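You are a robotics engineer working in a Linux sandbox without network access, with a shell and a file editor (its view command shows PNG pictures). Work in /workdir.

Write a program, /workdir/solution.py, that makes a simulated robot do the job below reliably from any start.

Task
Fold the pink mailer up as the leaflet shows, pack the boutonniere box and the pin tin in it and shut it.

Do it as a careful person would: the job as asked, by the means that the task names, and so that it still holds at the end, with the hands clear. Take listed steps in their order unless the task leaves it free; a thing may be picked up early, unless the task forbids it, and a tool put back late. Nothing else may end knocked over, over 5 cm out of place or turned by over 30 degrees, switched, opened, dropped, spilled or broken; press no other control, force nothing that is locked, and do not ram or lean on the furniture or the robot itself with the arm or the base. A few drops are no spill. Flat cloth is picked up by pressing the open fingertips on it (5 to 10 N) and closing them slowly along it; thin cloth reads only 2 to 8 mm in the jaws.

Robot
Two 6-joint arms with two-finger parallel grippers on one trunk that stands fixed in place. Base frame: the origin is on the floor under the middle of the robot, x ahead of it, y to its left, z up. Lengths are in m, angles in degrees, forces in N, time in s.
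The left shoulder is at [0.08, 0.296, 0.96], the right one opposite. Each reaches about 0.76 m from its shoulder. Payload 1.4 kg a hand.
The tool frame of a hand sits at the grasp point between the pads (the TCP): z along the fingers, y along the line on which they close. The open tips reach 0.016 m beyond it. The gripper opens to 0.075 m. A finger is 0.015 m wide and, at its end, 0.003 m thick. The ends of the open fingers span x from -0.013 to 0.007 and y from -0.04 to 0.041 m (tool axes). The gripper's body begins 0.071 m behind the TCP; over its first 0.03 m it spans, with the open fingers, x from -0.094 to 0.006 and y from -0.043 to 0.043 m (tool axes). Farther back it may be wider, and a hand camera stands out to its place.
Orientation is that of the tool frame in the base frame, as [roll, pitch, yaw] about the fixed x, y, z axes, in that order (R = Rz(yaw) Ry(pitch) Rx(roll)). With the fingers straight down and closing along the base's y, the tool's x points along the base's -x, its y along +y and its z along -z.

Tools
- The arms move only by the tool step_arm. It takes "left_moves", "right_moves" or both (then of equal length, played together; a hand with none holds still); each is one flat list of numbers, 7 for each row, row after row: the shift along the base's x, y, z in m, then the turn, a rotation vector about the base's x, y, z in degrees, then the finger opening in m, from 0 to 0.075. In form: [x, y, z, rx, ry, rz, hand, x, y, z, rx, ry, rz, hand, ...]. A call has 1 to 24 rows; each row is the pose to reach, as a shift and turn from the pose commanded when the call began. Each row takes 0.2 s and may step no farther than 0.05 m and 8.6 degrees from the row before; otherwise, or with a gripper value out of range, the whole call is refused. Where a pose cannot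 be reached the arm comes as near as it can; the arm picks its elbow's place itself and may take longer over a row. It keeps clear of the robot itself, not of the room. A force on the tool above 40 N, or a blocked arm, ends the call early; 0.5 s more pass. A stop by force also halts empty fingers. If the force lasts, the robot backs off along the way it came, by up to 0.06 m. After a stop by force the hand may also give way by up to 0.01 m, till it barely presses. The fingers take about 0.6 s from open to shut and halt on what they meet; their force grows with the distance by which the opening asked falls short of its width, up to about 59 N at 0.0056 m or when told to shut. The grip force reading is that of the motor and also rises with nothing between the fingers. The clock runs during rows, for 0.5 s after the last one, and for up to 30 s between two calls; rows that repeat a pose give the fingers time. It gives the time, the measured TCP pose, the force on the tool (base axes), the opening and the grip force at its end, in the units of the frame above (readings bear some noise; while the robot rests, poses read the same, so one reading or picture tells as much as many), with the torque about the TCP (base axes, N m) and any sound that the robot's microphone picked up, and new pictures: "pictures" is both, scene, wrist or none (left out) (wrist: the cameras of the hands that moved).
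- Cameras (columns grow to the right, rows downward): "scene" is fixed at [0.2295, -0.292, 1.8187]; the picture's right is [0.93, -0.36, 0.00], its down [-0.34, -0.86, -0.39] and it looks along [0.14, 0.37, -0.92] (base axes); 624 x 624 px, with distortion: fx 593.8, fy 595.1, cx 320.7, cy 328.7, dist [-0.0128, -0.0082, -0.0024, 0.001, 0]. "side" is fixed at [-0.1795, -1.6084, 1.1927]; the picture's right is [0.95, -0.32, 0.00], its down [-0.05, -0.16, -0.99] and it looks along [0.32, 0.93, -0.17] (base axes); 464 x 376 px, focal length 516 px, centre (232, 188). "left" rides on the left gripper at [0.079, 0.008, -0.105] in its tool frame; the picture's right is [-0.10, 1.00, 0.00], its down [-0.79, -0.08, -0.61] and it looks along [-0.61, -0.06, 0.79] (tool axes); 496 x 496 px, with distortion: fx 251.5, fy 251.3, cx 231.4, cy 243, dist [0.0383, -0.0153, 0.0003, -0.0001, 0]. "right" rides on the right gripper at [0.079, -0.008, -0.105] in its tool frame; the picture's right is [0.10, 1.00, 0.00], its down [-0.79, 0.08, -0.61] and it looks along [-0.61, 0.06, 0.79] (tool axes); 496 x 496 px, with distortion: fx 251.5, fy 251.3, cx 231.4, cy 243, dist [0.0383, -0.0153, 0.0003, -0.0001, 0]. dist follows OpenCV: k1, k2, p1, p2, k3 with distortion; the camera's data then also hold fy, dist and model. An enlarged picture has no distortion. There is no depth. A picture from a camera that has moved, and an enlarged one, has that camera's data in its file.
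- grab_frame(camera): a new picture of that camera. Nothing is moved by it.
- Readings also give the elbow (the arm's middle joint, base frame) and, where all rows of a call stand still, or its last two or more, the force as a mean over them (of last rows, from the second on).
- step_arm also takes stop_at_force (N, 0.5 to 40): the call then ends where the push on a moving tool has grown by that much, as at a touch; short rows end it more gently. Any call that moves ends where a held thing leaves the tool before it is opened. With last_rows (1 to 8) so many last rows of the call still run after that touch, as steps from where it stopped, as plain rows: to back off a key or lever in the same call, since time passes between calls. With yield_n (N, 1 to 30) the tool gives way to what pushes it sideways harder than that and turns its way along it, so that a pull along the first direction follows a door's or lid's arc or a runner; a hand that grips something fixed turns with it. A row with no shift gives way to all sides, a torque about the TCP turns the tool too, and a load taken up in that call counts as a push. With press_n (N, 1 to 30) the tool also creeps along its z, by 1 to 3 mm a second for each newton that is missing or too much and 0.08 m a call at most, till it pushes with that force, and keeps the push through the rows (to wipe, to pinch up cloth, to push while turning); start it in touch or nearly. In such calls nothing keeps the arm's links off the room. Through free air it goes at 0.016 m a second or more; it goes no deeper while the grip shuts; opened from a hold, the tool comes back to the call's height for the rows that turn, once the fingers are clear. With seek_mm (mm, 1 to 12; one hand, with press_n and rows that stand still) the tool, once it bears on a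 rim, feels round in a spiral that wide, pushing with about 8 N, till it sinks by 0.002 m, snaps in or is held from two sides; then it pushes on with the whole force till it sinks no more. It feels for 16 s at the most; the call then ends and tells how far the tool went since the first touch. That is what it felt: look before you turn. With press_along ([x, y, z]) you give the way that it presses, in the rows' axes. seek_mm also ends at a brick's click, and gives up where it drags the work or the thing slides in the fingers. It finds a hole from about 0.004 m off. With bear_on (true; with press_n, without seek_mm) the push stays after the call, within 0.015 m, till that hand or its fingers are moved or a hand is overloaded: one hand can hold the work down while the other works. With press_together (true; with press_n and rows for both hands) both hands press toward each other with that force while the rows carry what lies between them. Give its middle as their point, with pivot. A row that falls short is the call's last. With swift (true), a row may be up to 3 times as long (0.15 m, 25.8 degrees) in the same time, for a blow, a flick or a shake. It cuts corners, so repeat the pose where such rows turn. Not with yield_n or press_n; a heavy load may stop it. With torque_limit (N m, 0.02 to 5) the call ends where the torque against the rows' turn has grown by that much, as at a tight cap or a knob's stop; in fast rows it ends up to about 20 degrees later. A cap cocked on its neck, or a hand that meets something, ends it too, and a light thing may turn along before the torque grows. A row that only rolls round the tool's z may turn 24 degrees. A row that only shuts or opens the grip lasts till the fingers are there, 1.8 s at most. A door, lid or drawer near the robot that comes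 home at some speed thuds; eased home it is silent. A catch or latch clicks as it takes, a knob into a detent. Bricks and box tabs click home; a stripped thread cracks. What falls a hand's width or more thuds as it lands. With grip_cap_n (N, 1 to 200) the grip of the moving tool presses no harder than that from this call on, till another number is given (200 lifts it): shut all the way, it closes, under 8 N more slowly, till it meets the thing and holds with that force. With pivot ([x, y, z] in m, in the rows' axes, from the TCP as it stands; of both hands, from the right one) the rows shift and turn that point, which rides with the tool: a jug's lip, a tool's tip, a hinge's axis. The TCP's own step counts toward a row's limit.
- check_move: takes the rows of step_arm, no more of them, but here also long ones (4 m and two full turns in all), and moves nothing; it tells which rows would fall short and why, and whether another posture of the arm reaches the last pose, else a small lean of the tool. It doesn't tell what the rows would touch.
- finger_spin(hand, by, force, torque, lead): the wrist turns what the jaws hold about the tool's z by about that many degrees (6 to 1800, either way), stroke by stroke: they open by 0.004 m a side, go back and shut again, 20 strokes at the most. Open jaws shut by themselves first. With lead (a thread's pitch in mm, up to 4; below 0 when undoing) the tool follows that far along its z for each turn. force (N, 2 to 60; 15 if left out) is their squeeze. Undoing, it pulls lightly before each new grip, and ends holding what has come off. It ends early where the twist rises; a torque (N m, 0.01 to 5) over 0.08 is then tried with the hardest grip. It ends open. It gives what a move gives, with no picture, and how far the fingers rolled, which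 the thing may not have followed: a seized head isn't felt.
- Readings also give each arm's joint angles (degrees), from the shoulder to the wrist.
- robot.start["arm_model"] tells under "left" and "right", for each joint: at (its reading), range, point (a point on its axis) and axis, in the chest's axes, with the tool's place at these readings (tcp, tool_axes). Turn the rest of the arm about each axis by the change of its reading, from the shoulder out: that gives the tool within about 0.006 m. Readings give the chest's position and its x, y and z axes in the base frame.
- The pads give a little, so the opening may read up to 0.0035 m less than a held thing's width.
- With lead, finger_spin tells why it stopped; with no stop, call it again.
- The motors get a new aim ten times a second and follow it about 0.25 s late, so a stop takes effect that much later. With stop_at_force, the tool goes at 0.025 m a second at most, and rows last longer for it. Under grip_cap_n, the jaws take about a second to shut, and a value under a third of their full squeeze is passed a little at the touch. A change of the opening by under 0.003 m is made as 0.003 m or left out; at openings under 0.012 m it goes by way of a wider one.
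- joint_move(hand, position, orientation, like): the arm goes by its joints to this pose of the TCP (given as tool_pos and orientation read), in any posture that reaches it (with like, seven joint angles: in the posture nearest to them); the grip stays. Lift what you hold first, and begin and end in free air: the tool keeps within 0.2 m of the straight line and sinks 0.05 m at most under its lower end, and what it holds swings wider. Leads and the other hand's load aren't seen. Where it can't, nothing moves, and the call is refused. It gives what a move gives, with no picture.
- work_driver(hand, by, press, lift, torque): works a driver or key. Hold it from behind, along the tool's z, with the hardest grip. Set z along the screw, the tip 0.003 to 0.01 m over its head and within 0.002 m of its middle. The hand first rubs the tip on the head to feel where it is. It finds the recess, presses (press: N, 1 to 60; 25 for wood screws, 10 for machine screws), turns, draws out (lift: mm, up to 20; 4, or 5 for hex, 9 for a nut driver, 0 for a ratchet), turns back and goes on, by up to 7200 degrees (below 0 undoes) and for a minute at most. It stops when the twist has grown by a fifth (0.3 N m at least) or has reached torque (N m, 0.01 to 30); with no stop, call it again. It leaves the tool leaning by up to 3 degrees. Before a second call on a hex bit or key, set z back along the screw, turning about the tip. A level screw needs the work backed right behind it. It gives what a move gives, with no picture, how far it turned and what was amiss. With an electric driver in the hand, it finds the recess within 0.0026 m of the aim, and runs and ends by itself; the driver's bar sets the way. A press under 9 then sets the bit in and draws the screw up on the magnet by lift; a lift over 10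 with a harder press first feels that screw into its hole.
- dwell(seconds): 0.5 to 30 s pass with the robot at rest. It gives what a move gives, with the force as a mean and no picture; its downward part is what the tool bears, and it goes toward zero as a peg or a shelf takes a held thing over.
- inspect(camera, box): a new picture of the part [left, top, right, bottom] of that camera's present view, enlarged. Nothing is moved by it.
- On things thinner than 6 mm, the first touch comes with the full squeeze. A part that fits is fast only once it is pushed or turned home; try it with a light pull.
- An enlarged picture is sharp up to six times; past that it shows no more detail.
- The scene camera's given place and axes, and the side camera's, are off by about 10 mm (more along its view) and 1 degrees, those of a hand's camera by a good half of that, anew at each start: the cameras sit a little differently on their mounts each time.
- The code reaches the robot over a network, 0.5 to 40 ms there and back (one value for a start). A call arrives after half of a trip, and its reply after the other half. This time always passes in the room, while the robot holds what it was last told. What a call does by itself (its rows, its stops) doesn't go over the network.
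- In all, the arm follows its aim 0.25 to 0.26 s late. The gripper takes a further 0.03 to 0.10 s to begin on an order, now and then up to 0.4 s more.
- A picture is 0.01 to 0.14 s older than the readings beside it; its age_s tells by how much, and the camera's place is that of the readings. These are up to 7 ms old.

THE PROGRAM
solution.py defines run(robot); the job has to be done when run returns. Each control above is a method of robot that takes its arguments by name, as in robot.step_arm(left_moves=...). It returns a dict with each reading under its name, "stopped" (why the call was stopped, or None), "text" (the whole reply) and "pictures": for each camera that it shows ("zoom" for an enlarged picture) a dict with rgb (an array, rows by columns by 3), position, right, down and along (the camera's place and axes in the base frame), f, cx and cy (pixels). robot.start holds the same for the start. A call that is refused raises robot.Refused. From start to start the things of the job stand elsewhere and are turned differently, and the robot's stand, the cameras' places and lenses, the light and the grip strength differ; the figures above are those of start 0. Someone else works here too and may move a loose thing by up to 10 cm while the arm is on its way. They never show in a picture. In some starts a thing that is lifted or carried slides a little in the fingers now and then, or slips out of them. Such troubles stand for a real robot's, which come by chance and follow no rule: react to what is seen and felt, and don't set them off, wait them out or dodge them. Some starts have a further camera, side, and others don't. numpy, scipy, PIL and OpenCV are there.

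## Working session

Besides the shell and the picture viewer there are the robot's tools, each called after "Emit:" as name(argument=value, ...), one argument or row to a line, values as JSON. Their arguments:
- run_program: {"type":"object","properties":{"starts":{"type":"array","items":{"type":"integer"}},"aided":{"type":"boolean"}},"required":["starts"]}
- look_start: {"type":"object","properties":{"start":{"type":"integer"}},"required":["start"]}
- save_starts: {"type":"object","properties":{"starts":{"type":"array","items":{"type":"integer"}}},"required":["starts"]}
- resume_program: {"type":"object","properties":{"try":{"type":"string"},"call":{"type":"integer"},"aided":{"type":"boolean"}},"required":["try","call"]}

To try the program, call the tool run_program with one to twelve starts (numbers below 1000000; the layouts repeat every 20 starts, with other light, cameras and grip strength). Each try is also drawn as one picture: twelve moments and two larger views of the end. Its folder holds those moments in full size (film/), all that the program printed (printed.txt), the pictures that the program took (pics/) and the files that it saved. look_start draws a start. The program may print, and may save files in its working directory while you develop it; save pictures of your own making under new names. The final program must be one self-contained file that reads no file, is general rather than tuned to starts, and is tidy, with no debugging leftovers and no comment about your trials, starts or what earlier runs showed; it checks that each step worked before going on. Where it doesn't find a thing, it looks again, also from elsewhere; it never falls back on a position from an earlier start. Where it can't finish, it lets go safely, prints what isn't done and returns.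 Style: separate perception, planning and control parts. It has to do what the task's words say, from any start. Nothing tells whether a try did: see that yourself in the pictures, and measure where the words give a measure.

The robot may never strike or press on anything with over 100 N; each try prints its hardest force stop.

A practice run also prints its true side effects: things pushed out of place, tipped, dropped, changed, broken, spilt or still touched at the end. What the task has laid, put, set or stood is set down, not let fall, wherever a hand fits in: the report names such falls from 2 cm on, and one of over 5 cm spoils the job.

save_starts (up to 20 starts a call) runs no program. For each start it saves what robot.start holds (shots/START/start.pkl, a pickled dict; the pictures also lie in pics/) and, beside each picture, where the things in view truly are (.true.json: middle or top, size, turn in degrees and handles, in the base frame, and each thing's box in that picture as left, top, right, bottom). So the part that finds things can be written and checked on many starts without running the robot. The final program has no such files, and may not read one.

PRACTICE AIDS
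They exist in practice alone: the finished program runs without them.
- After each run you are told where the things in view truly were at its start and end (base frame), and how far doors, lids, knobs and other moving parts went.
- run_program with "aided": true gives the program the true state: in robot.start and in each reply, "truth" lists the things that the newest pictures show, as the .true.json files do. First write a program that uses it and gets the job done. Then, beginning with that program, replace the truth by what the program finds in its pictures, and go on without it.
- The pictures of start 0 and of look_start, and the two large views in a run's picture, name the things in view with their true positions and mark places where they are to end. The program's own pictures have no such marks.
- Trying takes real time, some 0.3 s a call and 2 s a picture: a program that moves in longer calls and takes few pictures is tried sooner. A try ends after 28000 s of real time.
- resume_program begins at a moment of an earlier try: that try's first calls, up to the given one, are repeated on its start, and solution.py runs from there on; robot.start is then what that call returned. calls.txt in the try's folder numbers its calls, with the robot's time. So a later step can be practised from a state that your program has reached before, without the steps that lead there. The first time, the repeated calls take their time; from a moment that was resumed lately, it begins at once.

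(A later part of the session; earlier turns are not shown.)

```bash
cd /workdir; cat src/e_job.py
```

```text
from d_control import *

# ======================================================================================
# The job
# ======================================================================================


class Unfinished(Exception):
    """A step could not be done."""


class Hands:
    """What all steps share: looking, going out and back, holding the card down, trying again."""

    def __init__(self, robot):
        self.belief = Belief({hand: Chain(robot.start, hand) for hand in SIDE})
        self.arms, self.eyes = Arms(robot, self.belief), Eyes(robot, self.belief)
        self.planner, self.holder = None, None

    def angle(self, hinge):
        return self.belief.angles[hinge]

    def about(self, hinge, doubt):
        return self.angle(hinge), self.angle(hinge) - doubt, self.angle(hinge) + doubt

    def picture(self, camera):
        return self.eyes.whole(camera, self.arms.reply)

    def look(self, *hands, shift=2.5, **doubts):
        return self.eyes.look(self.arms.reply, ["scene", *hands], shift, doubts)

    def glance(self, hand, shift=0.7, **doubts):
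        return self.eyes.look(self.arms.reply, [hand], shift, doubts)[0]

    def withdraw(self, *hands):
        """Up, and out to where the hand's camera overlooks the mailer."""
        ways, middle = {}, self.planner.home[1] if self.planner else 0
        for hand in hands:
            station = Aim(vec(380, middle + 225 * SIDE[hand], 175), jaws_along(hand, 35, 10), OPEN)
            ways[hand] = self.arms.way_over(hand, station, 175, WORLD)
        self.arms.play(ways, grip_cap_n=200)
        for hand in hands:
            self.arms.resync(hand)
            self.arms.trail[hand] = [self.arms.sent[hand]]

    def approach(self, hand, aim, height=150.0):
        """Go to an aim near the card and check from there that the card lies as believed."""
        self.arms.over(hand, aim, height)
        self.arms.move(hand, [aim] * 2)
        before = self.belief.pose
        self.glance(hand)
        if norm((self.belief.pose - before) * [1, 1, 3]) > 20:
            raise Blocked("the mailer has moved")

    @contextmanager
    def holding(self, hand, aim, force, lead_in=25.0, height=150.0):
        """Keep the card from sliding: a shut finger comes in along its axis and presses on it."""
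        aim = aim._replace(tip=aim.tip + standoff(aim.axes, UP))
        self.approach(hand, aim.back(lead_in), height)
        self.arms.move(hand, [aim.back(15)], step=12)
        aim = self.arms.touch(hand, aim)
        with self.pressing(hand, aim, force):
            yield
        self.arms.move(hand, [aim.plus(0, 0, 8).back(lead_in)], step=20)
        self.withdraw(hand)

    @contextmanager
    def pressing(self, hand, aim, force):
        force = vec(*force)
        self.arms.move(hand, [aim.pushing(force * k) for k in (0.25, 0.5, 0.75, 1)], step=6)
        self.holder = hand
        yield
        self.holder = None
        self.arms.move(hand, [aim.pushing(force * k) for k in (0.75, 0.5, 0.25, 0)], step=6)
        if not aim.width:
            self.arms.move(hand, [aim.plus(0, 0, 8)], step=5)

    def back_off(self, *hands):
        """After a mishap: the working hand goes back the way it came, then the one that holds."""
        for hand in sorted(hands, key=lambda hand: hand == self.holder):
            self.arms.retreat(hand)
        if self.holder in hands:
            self.holder = None

    def achieve(self, what, hand, act, check, good, enough=None, tries=3):
        """Act and look till the result is good; after the last try, enough will do."""
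        for _ in range(tries):
            if good():
                return
            try:
                act()
            except Blocked:
                self.back_off(hand)
            check()
        if not (enough or good)():
            raise Unfinished(what)

    def bend(self, what, hand, act, hinge, doubt, good, enough, **others):
        """Work a hinge till it rests at an angle that is good, or in the end at least enough."""
        self.achieve(what, hand, act, lambda: self.look(hand, **{hinge: doubt}, **others),
                     lambda: self.angle(hinge) >= good, lambda: self.angle(hinge) >= enough)


class Job(Hands):
    def __init__(self, robot):
        super().__init__(robot)
        self.places, self.first = {}, LEFT

    def steps(self):
        return [
            ("find the mailer", self.survey),
            ("slide the mailer before the robot", self.position),
            ("lift the lid", self.lift_lid),
            ("loosen the walls from the table", self.loosen_walls),
            ("fold up the back wall", self.back_wall),
            ("fold up the front wall", self.front_wall),
            ("fold in the first two ears", self.first_ears),
            ("fold in the other ears and roll the first side wall", self.first_side),
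            ("roll the second side wall", self.second_side),
            ("pack the boutonniere box", lambda: self.pack(BOX)),
            ("pack the pin tin", lambda: self.pack(TIN)),
            ("fold in the lid's wings", self.wings),
            ("tuck in and shut the lid", self.shut),
        ]

    # ---- Looking round

    def stand_aside(self):
        ways = {}
        for hand, s in SIDE.items():
            p, R, _ = self.arms.sent[hand]
            ways[hand] = [(vec(*p[:2], max(p[2], 965)), R, OPEN), (vec(170, 600 * s, 990), rz(60 * s) @ DOWN, OPEN)]
        self.arms.play(ways)

    def come_in(self):
        self.arms.play({hand: [(vec(360, 200 * s, 970), DOWN, OPEN)] for hand, s in SIDE.items()})

    def calibrate(self):
        """Show both hands' cameras the blank from several postures. Returns how well it fitted."""
        views = {hand: [] for hand in SIDE}
        for x, y, z, jaws, lean in [(360, 140, 130, jaws_across, (0, 0)), (420, 120, 70, jaws_across, (25, 10)),
                                    (400, 160, 90, jaws_across, (5, 45)), (420, 120, 150, jaws_along, (45, 0)),
                                    (360, 140, 70, jaws_along, (25, 25)), (380, 160, 70, jaws_along, (5, 0))]:
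            self.arms.play({hand: [(*Aim(vec(x, y * s, z), jaws(hand, *lean)).tool(WORLD), OPEN)] * 2
                            for hand, s in SIDE.items()}, picture=True)
            for hand in SIDE:
                views[hand].append(View(hand, self.arms.reply["pictures"][hand], self.arms.reply))
        for hand in SIDE:
            self.belief.see_fingertips(views[hand])
        shares = [[self.belief.see(view) for view in pair] for pair in zip(*views.values())]
        return np.median(shares, 0).min()

    def survey(self):
        blank = self.belief.clone()
        for _ in range(3):
            self.belief.adopt(blank)
            self.stand_aside()
            scene = self.picture("scene")
            self.belief.expect_pose(vec(400, 0, 0), 50, 20)
            self.belief.expect_pose(self.belief.search(scene, range(-180, 180, 5))[0], 12, 3)
            share = self.belief.see(scene)
            self.look(shift=0)
            self.come_in()
            if share > 0.4 and self.calibrate() > 0.5:
                break
            self.withdraw(*SIDE)
        else:
            raise Unfinished("the flat mailer is not to be seen")
        self.withdraw(*SIDE)
        self.belief.place(scene)
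        covers = [to_world(self.belief.pose, corner_points(name)) for name in NAMES]
        for thing in (BOX, TIN):
            self.places[thing] = find_thing(scene, thing, (450, 60), (320, 480))
            if self.places[thing] is None:
                self.locate(thing)
            covers.append(thing_points(thing, self.places[thing]))
        self.planner = Planner(self.belief, Room(scene, covers))
        self.look(*SIDE)

    def locate(self, thing):
        """Find the box or the tin on the table: as the arms stand, with them aside, then by hand."""
        hand, table = thing.packer, ((450, 60), (320, 480))
        place = find_thing(self.picture("scene"), thing, *table)
        if place is None:
            self.stand_aside()
            place = find_thing(self.picture("scene"), thing, *table)
            self.come_in()
            for x, y in ((400, 300), (500, 300), (400, 150)):
                if place is None:
                    self.arms.move(hand, [Aim(vec(x, y * SIDE[hand], 230), jaws_across(hand), OPEN)] * 2, WORLD)
                    place = find_thing(self.picture(hand), thing, (x + 40, y * SIDE[hand]), (200, 200))
            self.withdraw(*SIDE)
        if place is None:
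            raise Unfinished(f"the {thing.name} is not to be seen")
        self.places[thing] = place

    # ---- Carrying the box and the tin

    def holds(self, thing):
        return abs(self.arms.width(thing.packer) - thing.width) < 5

    def pick(self, thing, backs, obstacles=None):
        """Take a thing from the table and lift it a little. Returns the grasp and its lean back.
        Where the hand's camera cannot make it out, a second look from above has to do."""
        hand, arms, checked = thing.packer, self.arms, False
        for _ in range(5):
            place = self.places[thing]
            choices = [choice for choice in self.planner.grasps(thing, place, backs, obstacles)[:5] if choice[0] > -25]
            if not (choices and choices[0][0] > 12) and self.planner.can_hook(thing, place):
                self.draw_in(thing)
                continue
            reached = (c for c in choices if arms.can_reach(hand, grasp(thing, place, *c[1:]), 175, WORLD))
            choice = next(reached, choices[0] if choices else None)
            if choice is None:
                raise Unfinished(f"the {thing.name} is out of reach")
            _, yaw, back = choice
            above = grasp(thing, place, yaw, back).plus(0, 0, 55)
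            arms.over(hand, above, 175, WORLD)
            arms.move(hand, [above] * 2, WORLD)
            view = self.picture(hand)
            self.belief.see(view)
            seen = find_thing(view, thing, place[:2], (50, 50))
            if seen is None and checked:
                seen = place
            if seen is not None:
                self.places[thing], turn = seen, wrap(seen[2] - place[2], 180)
                if norm(seen[:2] - place[:2]) > 25 or abs(turn) > 15:
                    continue
                aim = grasp(thing, seen, yaw + turn, back)
                arms.move(hand, [aim.plus(0, 0, 35), aim.plus(0, 0, 6)], WORLD, step=12)
                arms.settle(hand, aim, WORLD)
                arms.jaws(hand, thing.width - 16, 15)
                aim = aim._replace(jaws=thing.width - 16)
                if self.holds(thing):
                    arms.move(hand, [aim.plus(0, 0, 18)], WORLD, step=10)
                if self.holds(thing):
                    return aim, back
                arms.jaws(hand, OPEN)
            self.withdraw(hand)
            self.locate(thing)
            checked = norm(self.places[thing][:2] - place[:2]) < 8
        raise Unfinished(f"the {thing.name} could not be picked up")

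    def draw_in(self, thing):
        """Hook two fingertips behind a thing that lies too far out, and draw it nearer."""
        hand, arms = thing.packer, self.arms
        hook, drawn = self.planner.hook(thing, self.places[thing])
        arms.over(hand, hook.plus(0, 0, 40), 90, WORLD)
        arms.settle(hand, hook, WORLD)
        arms.move(hand, [drawn, drawn._replace(tip=(3 * drawn.tip + hook.tip) / 4).plus(0, 0, 45)], WORLD, step=10)
        self.withdraw(hand)
        self.look()
        self.locate(thing)

    def set_down(self, thing, aim, frame=None):
        """Lower a carried thing and let go. Returns whether it was still in the fingers."""
        hand, arms = thing.packer, self.arms
        aim = aim._replace(jaws=thing.width - 16)
        if self.holds(thing):
            arms.resync(hand)
            arms.move(hand, [aim.plus(0, 0, 12)], frame, step=12)
            arms.settle(hand, aim.plus(0, 0, 1), frame)
        held = self.holds(thing)
        arms.jaws(hand, thing.width + 8)
        arms.move(hand, [aim.opened(thing.width + 8).plus(0, 0, 85)], frame, step=12)
        self.withdraw(hand)
        return held

    def park(self, thing, spot):
        """Move a thing out of the way of the folding, to where it can be packed from."""
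        hand = thing.packer
        backs = [back for back in (-25, 0, 20, 35) if self.planner.grasps(thing, spot, [back])[0][0] > 0]
        aim, back = self.pick(thing, backs or [35])
        end = grasp(thing, spot, self.planner.grasps(thing, spot, [back])[0][1], back)._replace(jaws=aim.jaws)
        self.arms.move(hand, [aim.plus(0, 0, 22), end.plus(0, 0, 22)], WORLD, step=20, turn=6)
        self.places[thing] = spot
        if not self.set_down(thing, end, WORLD):
            self.locate(thing)

    def pack(self, thing):
        hand, arms = thing.packer, self.arms
        for _ in range(3):
            self.recentre()
            aim, _ = self.pick(thing, [35], self.planner.standing_card())
            berth = Aim(vec(*thing.berth, CARD + 0.5 + thing.hold), jaws_across(hand, 35), jaws=aim.jaws)
            beside = berth._replace(tip=vec(-8, 225 * SIDE[hand], thing.hold + 25))
            outward = max(0, 225 - SIDE[hand] * to_local(self.belief.pose, aim.tip)[1]) * SIDE[hand]
            way = [arms.row_for(hand, aim.plus(0, y, 25), WORLD) for y in (0, outward)]
            arms.play({hand: [*way, arms.row_for(hand, beside)]}, 20, 6)
            self.look()
            if self.holds(thing):
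                arms.move(hand, [beside.level(berth.tip[2] + 80), berth.plus(-6, 0, 80)], step=20)
                held = self.set_down(thing, berth)
            else:
                held = False
                arms.jaws(hand, OPEN)
                self.withdraw(hand)
            scene = self.look()[0]
            middle = to_world(self.belief.pose, [0, 0, 0])[:2]
            if held or find_thing(scene, thing, middle, (40, 60), CARD) is not None:
                return
            self.locate(thing)
        raise Unfinished(f"the {thing.name} is not in the mailer")

    # ---- Placing the flat blank

    def prise(self, flap, good=17):
        """Bend a flat flap up far enough for a finger to get under it."""
        _, back, hand = self.planner.prise(flap, self.belief.pose, self.belief.angles)
        (path, span), arms, top = prise_path(flap, hand, back), self.arms, 34

        def act():
            self.approach(hand, path(-2.5).plus(0, 0, 35), 60 if arms.here(hand).tip[2] < 100 else 150)
            z = arms.touch(hand, path(-2.5)).tip[2]

            def at(roll, width, jaws, force=20):
                return path(roll).level(z)._replace(width=width, jaws=jaws, force=(0, 0, -force))

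            arms.move(hand, [at(-2.5, OPEN, OPEN, 10), at(-2.5, OPEN, OPEN)])
            arms.move(hand, [at(-2.5, span, span - 8)] * 5, grip_cap_n=10)
            width, roll = arms.width(hand), -2.5
            if width > span - 6:
                arms.move(hand, [at(a, width - a / 25, span - 14) for a in np.linspace(roll, top, 7)[1:]])
< truncated lines 324-516 >
...         entry = path(start).plus(12 if wall == "B" else -14, 0, 0)
            self.approach(hand, entry.plus(-10, 45 * s, 0) if wall == "B" else entry.plus(0, 0, 30))
            arms.move(hand, [entry], step=10)
            lead = arms.follow(hand, path, [start, *np.linspace(start + 10, 157, 13)])
            arms.wait(10)
            arms.ease_back(hand, path, range(147, 70, -10), lead)
            arms.move(hand, [path(72).back(20).plus(0, 0, 60)], step=12)
            self.withdraw(hand)

        now = self.angle(wall)
        self.bend("an ear does not stay in", hand, act, ear, (92, -30, 120), 72, 55, **{wall: (now - 3, now - 18, 96)})

    def first_ears(self):
        self.recentre()
        if min(self.angle(self.first[0] + ear) for ear in ("FE", "BE")) < 72:
            with self.base_held(OTHER[self.first]):
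                for wall in "FB":
                    self.ear(self.first, wall)

    def flatten_wing(self, hand):
        arms, wing = self.arms, hand[0] + "W"

        def act():
            path = unwing_path(hand, self.belief.angles)
            self.approach(hand, path(0).plus(-15, 0, 0).back(30))
            arms.move(hand, [path(0).plus(-15, 0, 0)])
            lead = arms.follow(hand, path, np.linspace(0, 1, 6), most=22)
            arms.wait(5)
            arms.ease_back(hand, path, (0.8, 0.6, 0.4, 0.2), lead)
            arms.move(hand, [path(0.2).back(60)], step=10)
            self.withdraw(hand)

        def check():
            giving = "L" if "B" in self.eyes.fixed else "B"
            self.look(hand, **{giving: self.about(giving, 12), wing: (-4, -24, 34)})

        self.achieve("a wing stands in the side wall's way", hand, act, check,
                     lambda: self.angle(wing) < 4, lambda: self.angle(wing) < 10)

    def square_walls(self, hand):
        """A side wall closes only between upright walls. The back wall must stop just short of
        square, or the wing above it catches the side wall as it swings by."""
        arms, s, goal, bows = self.arms, SIDE[hand], 88.5, [5.0]

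        def set_back():
            wall, lid = self.angle("B"), self.angle("L")
            start = tuck_hook(hand, wall, lid)
            if wall < goal:
                end = tuck_hook(hand, goal, lid + bows[-1])
            else:
                end = tuck_hook(hand, goal - 1, lid - 1).plus(50 - CARD, 0, 0)
            arms.move(hand, [tuck_hook(hand, 90, 0)._replace(tip=vec(0, 200 * s, 280))])
            arms.over(hand, start.plus(16, 0, 0), 280)
            arms.settle(hand, start.plus(8, 0, 0))
            arms.move(hand, [end], step=5)
            arms.settle(hand, end)
            arms.wait(2)
            clear = tuck_hook(hand, goal, lid).plus(20, 0, 0)
            arms.move(hand, [clear], step=4)
            arms.move(hand, [clear.plus(0, 0, 45)], step=10)
            arms.move(hand, [clear._replace(tip=vec(-30, 200 * s, 260))])
            self.withdraw(hand)

        def check_back():
            self.look(hand, B=(goal, 66, 102))
            bows.append(np.clip(bows[-1] + 2 * (goal - self.angle("B")), 0, 16))

        def push_front():
            def at(a):
                axes = jaws_along(hand, 28, 28)
                return Aim(on_panel({"F": a}, "F", [-108, 60 * s, 0]) + standoff(axes, outside({"F": a}, "F")), axes)

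            entry = at(self.angle("F")).plus(-12, 0, 0)
            self.approach(hand, entry)
            arms.move(hand, [at(90).plus(10, -4 * s, 4)], step=4)
            arms.wait(3)
            arms.move(hand, [entry], step=3)
            self.withdraw(hand)

        self.achieve("the back wall leans out", hand, set_back, check_back,
                     lambda: 86.5 < self.angle("B") < 91, lambda: self.angle("B") > 82, tries=4)
        self.bend("the front wall leans out", hand, push_front, "F", (88, 66, 104), 84.5, 80)

    def side_wall(self, hand):
        """Three passes: stand the outer wall up, crease its top, roll the inner wall into its slots."""
        arms, s = self.arms, SIDE[hand]
        outer, top, inner = (hand[0] + k for k in "OTI")

        def folds():
            return [self.angle(k) for k in (outer, top, inner)]

        def stand_up():
            path = wall_path(hand, raise_stages(self.angle(inner)))
            self.approach(hand, path(0).plus(0, 18 * s, 22))
            arms.settle(hand, path(0).plus(0, 18 * s, 2))
            arms.move(hand, [path(0).plus(0, 0, 1)], step=5)
            lead = arms.follow(hand, path, [1, 1.5, *np.arange(2, 5.1, 0.5)], most=12)
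            arms.wait(3)
            arms.ease_back(hand, path, (4.5, 4, 3.5, 3, 2.6), lead)
            arms.move(hand, [path(2.6).plus(0, 25 * s, 10)] * 2)

        def crease():
            self.square_walls(hand)
            path = wall_path(hand, crease_stages(*folds()))
            self.near(hand, path(0).plus(0, 20 * s, 0))
            arms.settle(hand, path(0))
            lead = arms.follow(hand, path, np.arange(1, 6.1, 0.5), most=20)
            ridge = path(7).plus(*lead * [1, 1, 0])
            arms.move(hand, [ridge.pushing((0, 0, -force)) for force in (8, 14, 20, 26)], step=6)
            arms.wait(8)
            arms.move(hand, [ridge.pushing((0, 0, -force)) for force in (20, 14, 8)], step=6)
            arms.ease_back(hand, path, np.arange(7.5, 12.1, 0.5), lead * 0.6)
            arms.move(hand, [path(12).plus(0, 20 * s, 20)] * 2)

        def roll():
            self.square_walls(hand)
            path = wall_path(hand, roll_stages(*folds()))
            self.near(hand, path(0).back(35))
            arms.settle(hand, path(0))
            arms.follow(hand, path, np.arange(1, 10.1, 0.5), most=12)
            astride = Aim(vec(-12, 84.8 * s, path(10).tip[2]), path(10).axes, 18)
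            self.latch(hand, astride)
            astride = arms.here(hand).opened(min(OPEN, max(26, arms.width(hand) + 8)))
            arms.jaws(hand, astride.width)
            arms.resync(hand)
            arms.move(hand, [astride, astride.plus(0, 0, 70)], step=15)
            self.withdraw(hand)

        def check_roll():
            if "click" in arms.heard:
                self.belief.expect(top, 80, 3)
                self.look(hand, **{outer: (90, 80, 94), inner: (99, 85, 110)})
            else:
                self.belief.expect(top, 45, 8)
                self.look(hand, **{outer: (52, 20, 94), inner: (65, 0, 134)})

        def latched():
            return self.angle(outer) > 83 and self.angle(top) + self.angle(inner) > 166

        def check_crease():
            self.belief.expect(top, 40, 5)
            self.look(hand, **{outer: (42, 10, 70), inner: (30, -30, 60)})
            self.belief.loosen(**{top: 20, inner: 20})
            self.look(hand, shift=0)

        self.flatten_wing(hand)
        self.belief.loosen(**{top: 2})
        self.bend("a side wall does not stand up", hand, stand_up, outer, (46, 0, 70), 30, 22,
                  **{inner: (self.angle(inner) + 7, 0, 50)})
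        self.achieve("the top of a side wall is not creased", hand, crease, check_crease,
                     lambda: self.angle(top) > 36, lambda: self.angle(top) + self.angle(inner) > 52, tries=2)
        self.achieve("a side wall's tabs do not hold", hand, roll, check_roll, latched)
        square = {outer: 90, "F": 90, "B": 89.5, hand[0] + "FE": 90, hand[0] + "BE": 90}
        for hinge, angle in (square | {top: 80, inner: 99}).items():
            self.belief.expect(hinge, angle, 0.7)
            self.eyes.fixed.add(hinge)

    def near(self, hand, aim):
        """Go to an aim beside the mailer: straight if the hand is there already, else from above."""
        if norm(self.arms.tip(hand) - aim.tip) > 110:
            self.approach(hand, aim)
        self.arms.move(hand, [aim], step=15)
        self.arms.resync(hand)

    def latch(self, hand, astride):
        """Pinch the two walls together, then draw the inner one down till its tabs click."""
        arms = self.arms
        arms.heard = ""
        for _ in range(4):
            arms.move(hand, [astride], step=6)
            if arms.jaws(hand, 2, 9) > 24:
                break
            if arms.width(hand) > 10.8:
                arms.jaws(hand, 2, 35)
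                arms.jaws(hand, 15)
                arms.jaws(hand, 2, 9)
            pinch = arms.here(hand)
            arms.resync(hand)
            for force in (6, 12, 18, 24, 30):
                done = "click" in arms.heard
                arms.move(hand, [pinch.pushing((0, 0, -force))], step=4)
                if done:
                    break
            arms.move(hand, [pinch], step=5)
            arms.jaws(hand, 18)
            if "click" in arms.heard:
                break

    def top_held(self, hand):
        """Pressing on a side wall's top also seats its tabs."""
        return self.holding(hand, Aim(vec(-5, 87 * SIDE[hand], 68), jaws_across(hand, 5, 28)), (0, 0, -29), 35)

    def first_side(self):
        hand = OTHER[self.first]
        self.recentre()
        if hand[0] + "O" not in self.eyes.fixed:
            with self.base_held(self.first):
                for wall in "FB":
                    self.ear(hand, wall)
                self.side_wall(hand)

    def second_side(self):
        self.recentre()
        if self.first[0] + "O" not in self.eyes.fixed:
            with self.base_held(OTHER[self.first]):
                self.side_wall(self.first)

    # ---- The lid

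    def wings(self):
        arms = self.arms
        self.recentre()
        self.eyes.fixed.discard("L")
        for hand, s in SIDE.items():
            wing = hand[0] + "W"

            def act():
                path, start = wing_path(hand, self.belief.angles), self.angle(wing)
                self.approach(hand, path(start).plus(16, 45 * s, 20), 170)
                arms.move(hand, [path(start).plus(16, 0, 0)], step=12)
                arms.settle(hand, path(start).plus(4, 0, 0))
                lead = arms.follow(hand, path, np.linspace(start + 8, 157, 15), most=16)
                arms.wait(10)
                arms.ease_back(hand, path, range(147, 70, -10), lead)
                arms.move(hand, [path(72).plus(0, 50 * s, 20)], step=12)
                self.withdraw(hand)

            if self.angle(wing) < 87:
                with self.front_gripped(OTHER[hand]) as aim, \
                        self.pressing(OTHER[hand], aim, (0, 4.5 * s, -14)):
                    self.bend("a wing does not stay in", hand, act, wing, (92, -14, 116), 87, 80, L=self.about("L", 12))

    def shut(self):
        hand, arms = LEFT, self.arms

        def crease_tuck():
            grip = tuck_grip(hand, self.angle("L"), self.angle("K")).opened(50)
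            arms.move(hand, [grip.back(70).plus(0, 60, 0), grip.back(70)])
            arms.resync(hand)
            arms.move(hand, [grip.back(70)] * 2)
            self.glance(hand)
            lid, tuck = self.angle("L"), self.angle("K")
            arms.settle(hand, tuck_grip(hand, lid, tuck).opened(50))
            if 1 < arms.jaws(hand, 0, 30) < 7:
                arms.move(hand, [tuck_grip(hand, lid - 12 * u, tuck + (92 - tuck) * u) for u in np.linspace(0, 1, 14)[1:]])
                arms.wait(10)
                arms.move(hand, [tuck_grip(hand, lid - 12 * u, 55 + 37 * u) for u in np.linspace(1, 0, 7)[1:]])
                tuck = 55
            arms.jaws(hand, 40)
            arms.move(hand, [tuck_grip(hand, lid, tuck).opened(40).back(70)] * 2, step=15)
            arms.resync(hand)

        def swing():
            path = shut_path(hand, self.angle("L"), self.angle("K"))
            arms.move(hand, [path(0).plus(0, 0, 55)])
            arms.resync(hand)
            arms.move(hand, [path(0).plus(0, 0, 20)], step=15)
            arms.settle(hand, path(0).plus(0, 0, 4))
            lead = arms.follow(hand, path, np.arange(0, 10.1, 0.5), most=14, gain=0.6)
            path = lid_home_path(hand, path(10).width)
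            arms.follow(hand, path, (72, 74, 76, 78, 82, 86, 89, 90), most=8, gain=0.5, lead=lead / 2)
            arms.wait(2)
            arms.move(hand, [path(90).pushing((0, 0, 0)).plus(0, 0, up) for up in (4, 20, 100)], step=10)
            self.withdraw(hand)

        def press():
            def at(a):
                return Aim(on_panel({"B": 90.5, "L": a}, "L", [215, 0, -2]), jaws_across(hand, 15, 15))

            start = self.angle("L")
            self.approach(hand, at(start).plus(0, 0, 30))
            for a, force in zip(np.linspace(min(start + 5, 90), 90, 5), (2, 4, 6, 9, 12)):
                arms.move(hand, [at(a).pushing((0, 0, -force))], step=4)
            arms.wait(8)
            arms.move(hand, [at(90).plus(0, 0, 5)], step=5)
            self.withdraw(hand)

        def check_swing():
            self.belief.expect("K", 100, 8)
            self.look(hand, L=(88, 0, 94), K=(90, 30, 134))

        self.recentre()
        with self.top_held(hand):
            arms.wait(1)
        with self.top_held(OTHER[hand]):
            self.bend("the tuck is not creased", hand, crease_tuck, "K", (53, -6, 76), 44, 36, L=self.about("L", 14))
            self.achieve("the tuck is not inside the front wall", hand, swing, check_swing, lambda: self.angle("L") > 70)
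            self.achieve("the lid is not quite shut", hand, press, check_swing, lambda: self.angle("L") > 87.5,
                         lambda: self.angle("L") > 84)
        arms.wait(5)
        self.look(*SIDE, L=(90, 40, 94))
        if self.angle("L") < 84:
            raise Blocked("the lid has sprung up")

    # ---- All of it

    def find_again(self):
        """Look with every hinge in doubt that is not latched; if that fails, with the arms aside."""
        doubts = {k: (a, a - 30, min(a + 20, 120)) for k, a in self.belief.angles.items()
                  if k not in self.eyes.fixed and k[1:] != "T" and abs(a) > 4}
        try:
            self.look(*SIDE, shift=8, **doubts)
        except Lost:
            self.stand_aside()
            try:
                self.look(shift=8, **doubts)
            finally:
                self.come_in()
                self.withdraw(*SIDE)

    def do(self, step):
        """Run a step; after a mishap, back off, look, and take the step up again."""
        reason = None
        for _ in range(5):
            try:
                if reason and self.planner:
                    self.find_again()
                return step()
            except Mishap as why:
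                reason = why
                self.back_off(*SIDE)
        raise Unfinished(reason)


def run(robot):
    job = Job(robot)
    steps = job.steps()
    for index, (_, step) in enumerate(steps):
        try:
            job.do(step)
        except (Unfinished, robot.Refused) as why:
            with suppress(robot.Refused):
                job.back_off(*SIDE)
            print(f"Stopped: {why}. Not done:", "; ".join(name for name, _ in steps[index:]))
            return
    print("The mailer is folded, packed and shut.")
```

```bash
cd /workdir; sed -n 322,520p src/e_job.py
```

```text
            if width > span - 6:
                arms.move(hand, [at(a, width - a / 25, span - 14) for a in np.linspace(roll, top, 7)[1:]])
                arms.wait(4)
                roll = top
            rolls = np.linspace(roll, min(roll, top - 20), 4)
            arms.move(hand, [at(roll, 70, OPEN)] * 2 + [at(a, OPEN, OPEN, f) for a, f in zip(rolls[1:], (12, 6, 0))],
                      grip_cap_n=200)
            arms.move(hand, [at(rolls[-1], OPEN, OPEN, 0).plus(0, 0, 4)], step=4)
            arms.move(hand, [path(rolls[-1]).plus(0, 0, 30), path(-2.5).plus(0, 0, 55), path(-2.5).plus(0, 0, 55)], step=15)
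            arms.resync(hand)

        if self.angle(flap) < good:
            self.achieve("a flap does not come off the table", hand, act,
                         lambda: self.look(hand, **{flap: (min(self.angle(flap) + 9, 22), 0, 34)}),
                         lambda: self.angle(flap) >= good, lambda: self.angle(flap) >= RAISED, tries=4)
            self.withdraw(hand)

    def scoop(self, flap, back):
        """Take a raised side flap by its faces. Returns whether it is in the jaws."""
        hand, arms, s = side_of(flap), self.arms, SIDE[side_of(flap)]

        def at(u, *shift):
            aim = scoop_path(flap, self.angle(flap), back)(u).plus(*shift)
            return aim.riding(PANELS[flap][0], {}, self.belief.angles)

        self.approach(hand, at(0, 0, 28 * s, 25))
        arms.settle(hand, at(0, 0, 28 * s, 1))
        arms.move(hand, [at(u, 0, 0, 0) for u in np.linspace(0, 1, 6)], step=5)
        return 1 < arms.jaws(hand, 0, 25) < 7

    def drag(self, slide):
        """Slide the mailer along the table by a flap."""
        hand, arms, flap = side_of(slide.flap), self.arms, slide.flap
        for _ in range(2 if self.scoop(flap, slide.hold_back) else 0):
            held, start = arms.here(hand), self.belief.pose
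            arms.resync(hand)
            arms.play({hand: [arms.row_for(hand, held, pose) for pose in glide(start, slide.goal, 6)]}, 10, 2.5)
            self.belief.expect_pose(slide.goal, 8, 4)
            self.look(**{flap: (40, 20, 52)})
            if self.lies_at(slide.goal, 6, 2):
                break
        arms.jaws(hand, 8)
        path = scoop_path(flap, 20, slide.hold_back)
        arms.move(hand, [path(u) for u in (0.75, 0.5, 0.25, 0)] + [path(0).plus(0, 35 * SIDE[hand], 3)], step=6)
        self.withdraw(hand)
        self.look(*SIDE, shift=6, **{flap: (24, 0, 40)})

    def lies_at(self, goal, shift, turn):
        return near_pose(self.belief.pose, goal, shift, turn)

    def position(self):
        for _ in range(5):
            self.first, slide, moves = self.planner.arrange(self.belief.pose, self.belief.angles, self.places)
            for thing, spot in moves.items():
                self.park(thing, spot)
            if slide is None:
                return
            self.prise(slide.flap)
            self.drag(slide)
            scene = self.picture("scene")
            for thing, place in self.places.items():
                seen = find_thing(scene, thing, place[:2], (120, 120))
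                self.places[thing] = place if seen is None else seen
        raise Unfinished("the blank does not lie where it can be folded")

    # ---- Back and front wall

    def swing_lid(self, top, seconds, rest):
        """Push the lid from behind to an angle, hold it there, and let it come back to rest."""
        hand, arms, wall = self.first, self.arms, self.angle("B")
        path, beside, start = behind_lid(hand, wall)
        self.approach(hand, beside.level(max(beside.tip[2], 40)))
        arms.settle(hand, beside)
        arms.move(hand, [path(a) for a in np.linspace(start, max(start, wall - 12), 4)], step=10)
        lead = arms.follow(hand, path, [*np.linspace(wall, top, 10), top, top], most=32)
        arms.wait(seconds)
        arms.ease_back(hand, path, np.linspace(top - 9, rest - 22, 9), lead)
        arms.move(hand, [path(rest - 22).plus(0, 135 * SIDE[hand], 0)], step=20)
        self.belief.loosen(lBE=3, rBE=3)
        self.withdraw(hand)

    def lift_lid(self):
        """The lid is lifted by a wing till it stays ajar, then pushed on from behind. That gives
        the back wall its first crease. A side flap is raised beforehand, as a handle for later."""
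        hand, arms, s = self.first, self.arms, SIDE[self.first]
        wing = hand[0] + "W"

        def lift():
            back, top = self.planner.lift(wing, self.belief.pose)
            if self.scoop(wing, back):
                path = lift_path(arms.here(hand), wing, self.belief.angles)
                arms.resync(hand)
                lead = arms.follow(hand, path, np.linspace(self.angle("B") + 8, top, 9), most=12)
                arms.wait(8)
                arms.ease_back(hand, path, np.linspace(top - 9, top / 2 - 8, 5), lead)
            arms.jaws(hand, 24)
            arms.move(hand, [arms.here(hand).back(60)], step=8)
            self.withdraw(hand)
            self.belief.loosen(**dict.fromkeys(("L", "K", "lBE", "rBE", OTHER[hand][0] + "W"), 2))

        if self.angle("B") < 18:
            if max(self.angle("lI"), self.angle("rI")) < RAISED:
                self.prise(OTHER[hand][0] + "I")
            self.prise(wing)
        if self.angle("B") < 40:
            with self.holding(OTHER[hand], Aim(vec(-18, -18 * s, CARD), jaws_along(OTHER[hand], 14, 17)), (0, 0, -20)):
                self.bend("the lid does not stay ajar", hand, lift, "B", (27, 0, 50), 18, 14, **{wing: (32, 0, 56)})
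                self.bend("the lid does not stay up", hand, lambda: self.swing_lid(108, 5, 52), "B", (52, 10, 76), 40, 34,
                          **{wing: (32, 0, 56)})

    def bring_out(self, x, shift, turn):
        """Slide the mailer by a side flap to a distance before the robot, if it is so far off that."""
        goal = self.planner.farthest(self.belief.pose, vec(x, *self.planner.home[1:]), self.belief.angles)
        goal[0] = max(goal[0], x - 20)
        for _ in range(3):
            if not self.lies_at(goal, shift, turn):
                flaps = [flap for flap in ("lI", "rI") if self.angle(flap) >= RAISED] or ("lI", "rI")
                slide = self.planner.slides(self.belief.pose, goal, self.belief.angles, flaps)[0][1]
                self.prise(slide.flap, RAISED)
                self.drag(slide)

    def loosen_walls(self):
        self.bring_out(LID_PLACE, 11, 5)
        for flap in ("lI", "rI", "F"):
            self.prise(flap)

    def back_wall(self):
        """Card springs back, so each wall is folded far past square and held there a while."""
        hand, s = self.first, SIDE[self.first]
        if self.angle("B") < 85:
            self.bring_out(LID_PLACE, 30, 8)
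            with self.holding(OTHER[hand], Aim(vec(0, -146 * s, CARD), jaws_across(OTHER[hand], 15, 36)), (0, 0, -24)):
                self.bend("the back wall does not stay up", hand, lambda: self.swing_lid(151, 25, 86), "B", (88, 40, 104),
                          85, 78, L=(0, -40, 12), lBE=(-14, -26, 2), rBE=(-14, -26, 2))

    def front_wall(self):
        hand, arms, s = self.first, self.arms, SIDE[self.first]

        def act():
            start = self.angle("F")
            path = front_path(hand, start)
            self.approach(hand, path(start).plus(-18, 0, 25))
            arms.settle(hand, path(start).plus(-18, 0, 1))
            arms.move(hand, [path(start).plus(-2, 0, 0)], step=5)
            lead = arms.follow(hand, path, [*np.arange(start, 60, 6), *np.linspace(max(65, start), 148, 10)])
            arms.wait(20)
            arms.ease_back(hand, path, range(140, 60, -10), lead)
            arms.move(hand, [path(65).plus(-20, 0, 40)], step=10)
            self.withdraw(hand)

        if self.angle("F") < 74:
            self.bring_out(self.planner.home[0], 12, 4)
            with self.holding(OTHER[hand], Aim(vec(24, -60 * s, CARD), jaws_along(OTHER[hand], 40, 16)), (0, 0, -26), 60):
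                self.bend("the front wall does not stay up", hand, act, "F", (81, 0, 100), 74, 66,
                          lFE=(-18, -36, 6), rFE=(-18, -36, 6))

    @contextmanager
    def front_gripped(self, hand):
        """Hold the front wall by its faces, from above."""
        arms = self.arms
        aim = Aim(on_panel(self.belief.angles, "F", [-97, 30 * SIDE[hand], CARD / 2]), jaws_along(hand, 35), 30)
        self.approach(hand, aim.plus(0, 0, 50))
        arms.settle(hand, aim)
        if not 1 < arms.jaws(hand, 0, 45) < 7:
            raise Blocked("the front wall was missed")
        arms.resync(hand)
        yield aim._replace(jaws=0)
        arms.jaws(hand, 30)
        arms.move(hand, [arms.here(hand).plus(0, 0, 60)], step=15)
        self.withdraw(hand)

    def recentre(self):
        """Slide the mailer back by its front wall if it has wandered."""
        goal = self.planner.farthest(self.belief.pose, self.planner.home, self.belief.angles)
        for _ in range(2):
            if self.lies_at(goal, 18, 6):
                break
            hand, front = LEFT if self.belief.pose[1] > goal[1] + 40 else RIGHT, self.angle("F")
            with self.front_gripped(hand) as aim:
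                way = glide(self.belief.pose, goal, 4)
                self.arms.play({hand: [self.arms.row_for(hand, aim.plus(0, 0, 2), pose) for pose in way]}, 10, 3)
                self.belief.expect_pose(goal, 8, 4)
            self.look(*SIDE, **{} if "F" in self.eyes.fixed else {"F": (front + 3, front - 10, 100)})

    # ---- Ears and side walls

    def base_held(self, hand):
        return self.holding(hand, Aim(vec(-7, 42 * SIDE[hand], CARD), jaws_across(hand, 29, 10)), (0, 0, -22), 100)

    def ear(self, hand, wall):
        arms, s, ear = self.arms, SIDE[hand], hand[0] + wall + "E"

        def act():
            path, start = ear_path(hand, wall, self.belief.angles), self.angle(ear)
            entry = path(start).plus(12 if wall == "B" else -14, 0, 0)
            self.approach(hand, entry.plus(-10, 45 * s, 0) if wall == "B" else entry.plus(0, 0, 30))
            arms.move(hand, [entry], step=10)
            lead = arms.follow(hand, path, [start, *np.linspace(start + 10, 157, 13)])
            arms.wait(10)
```

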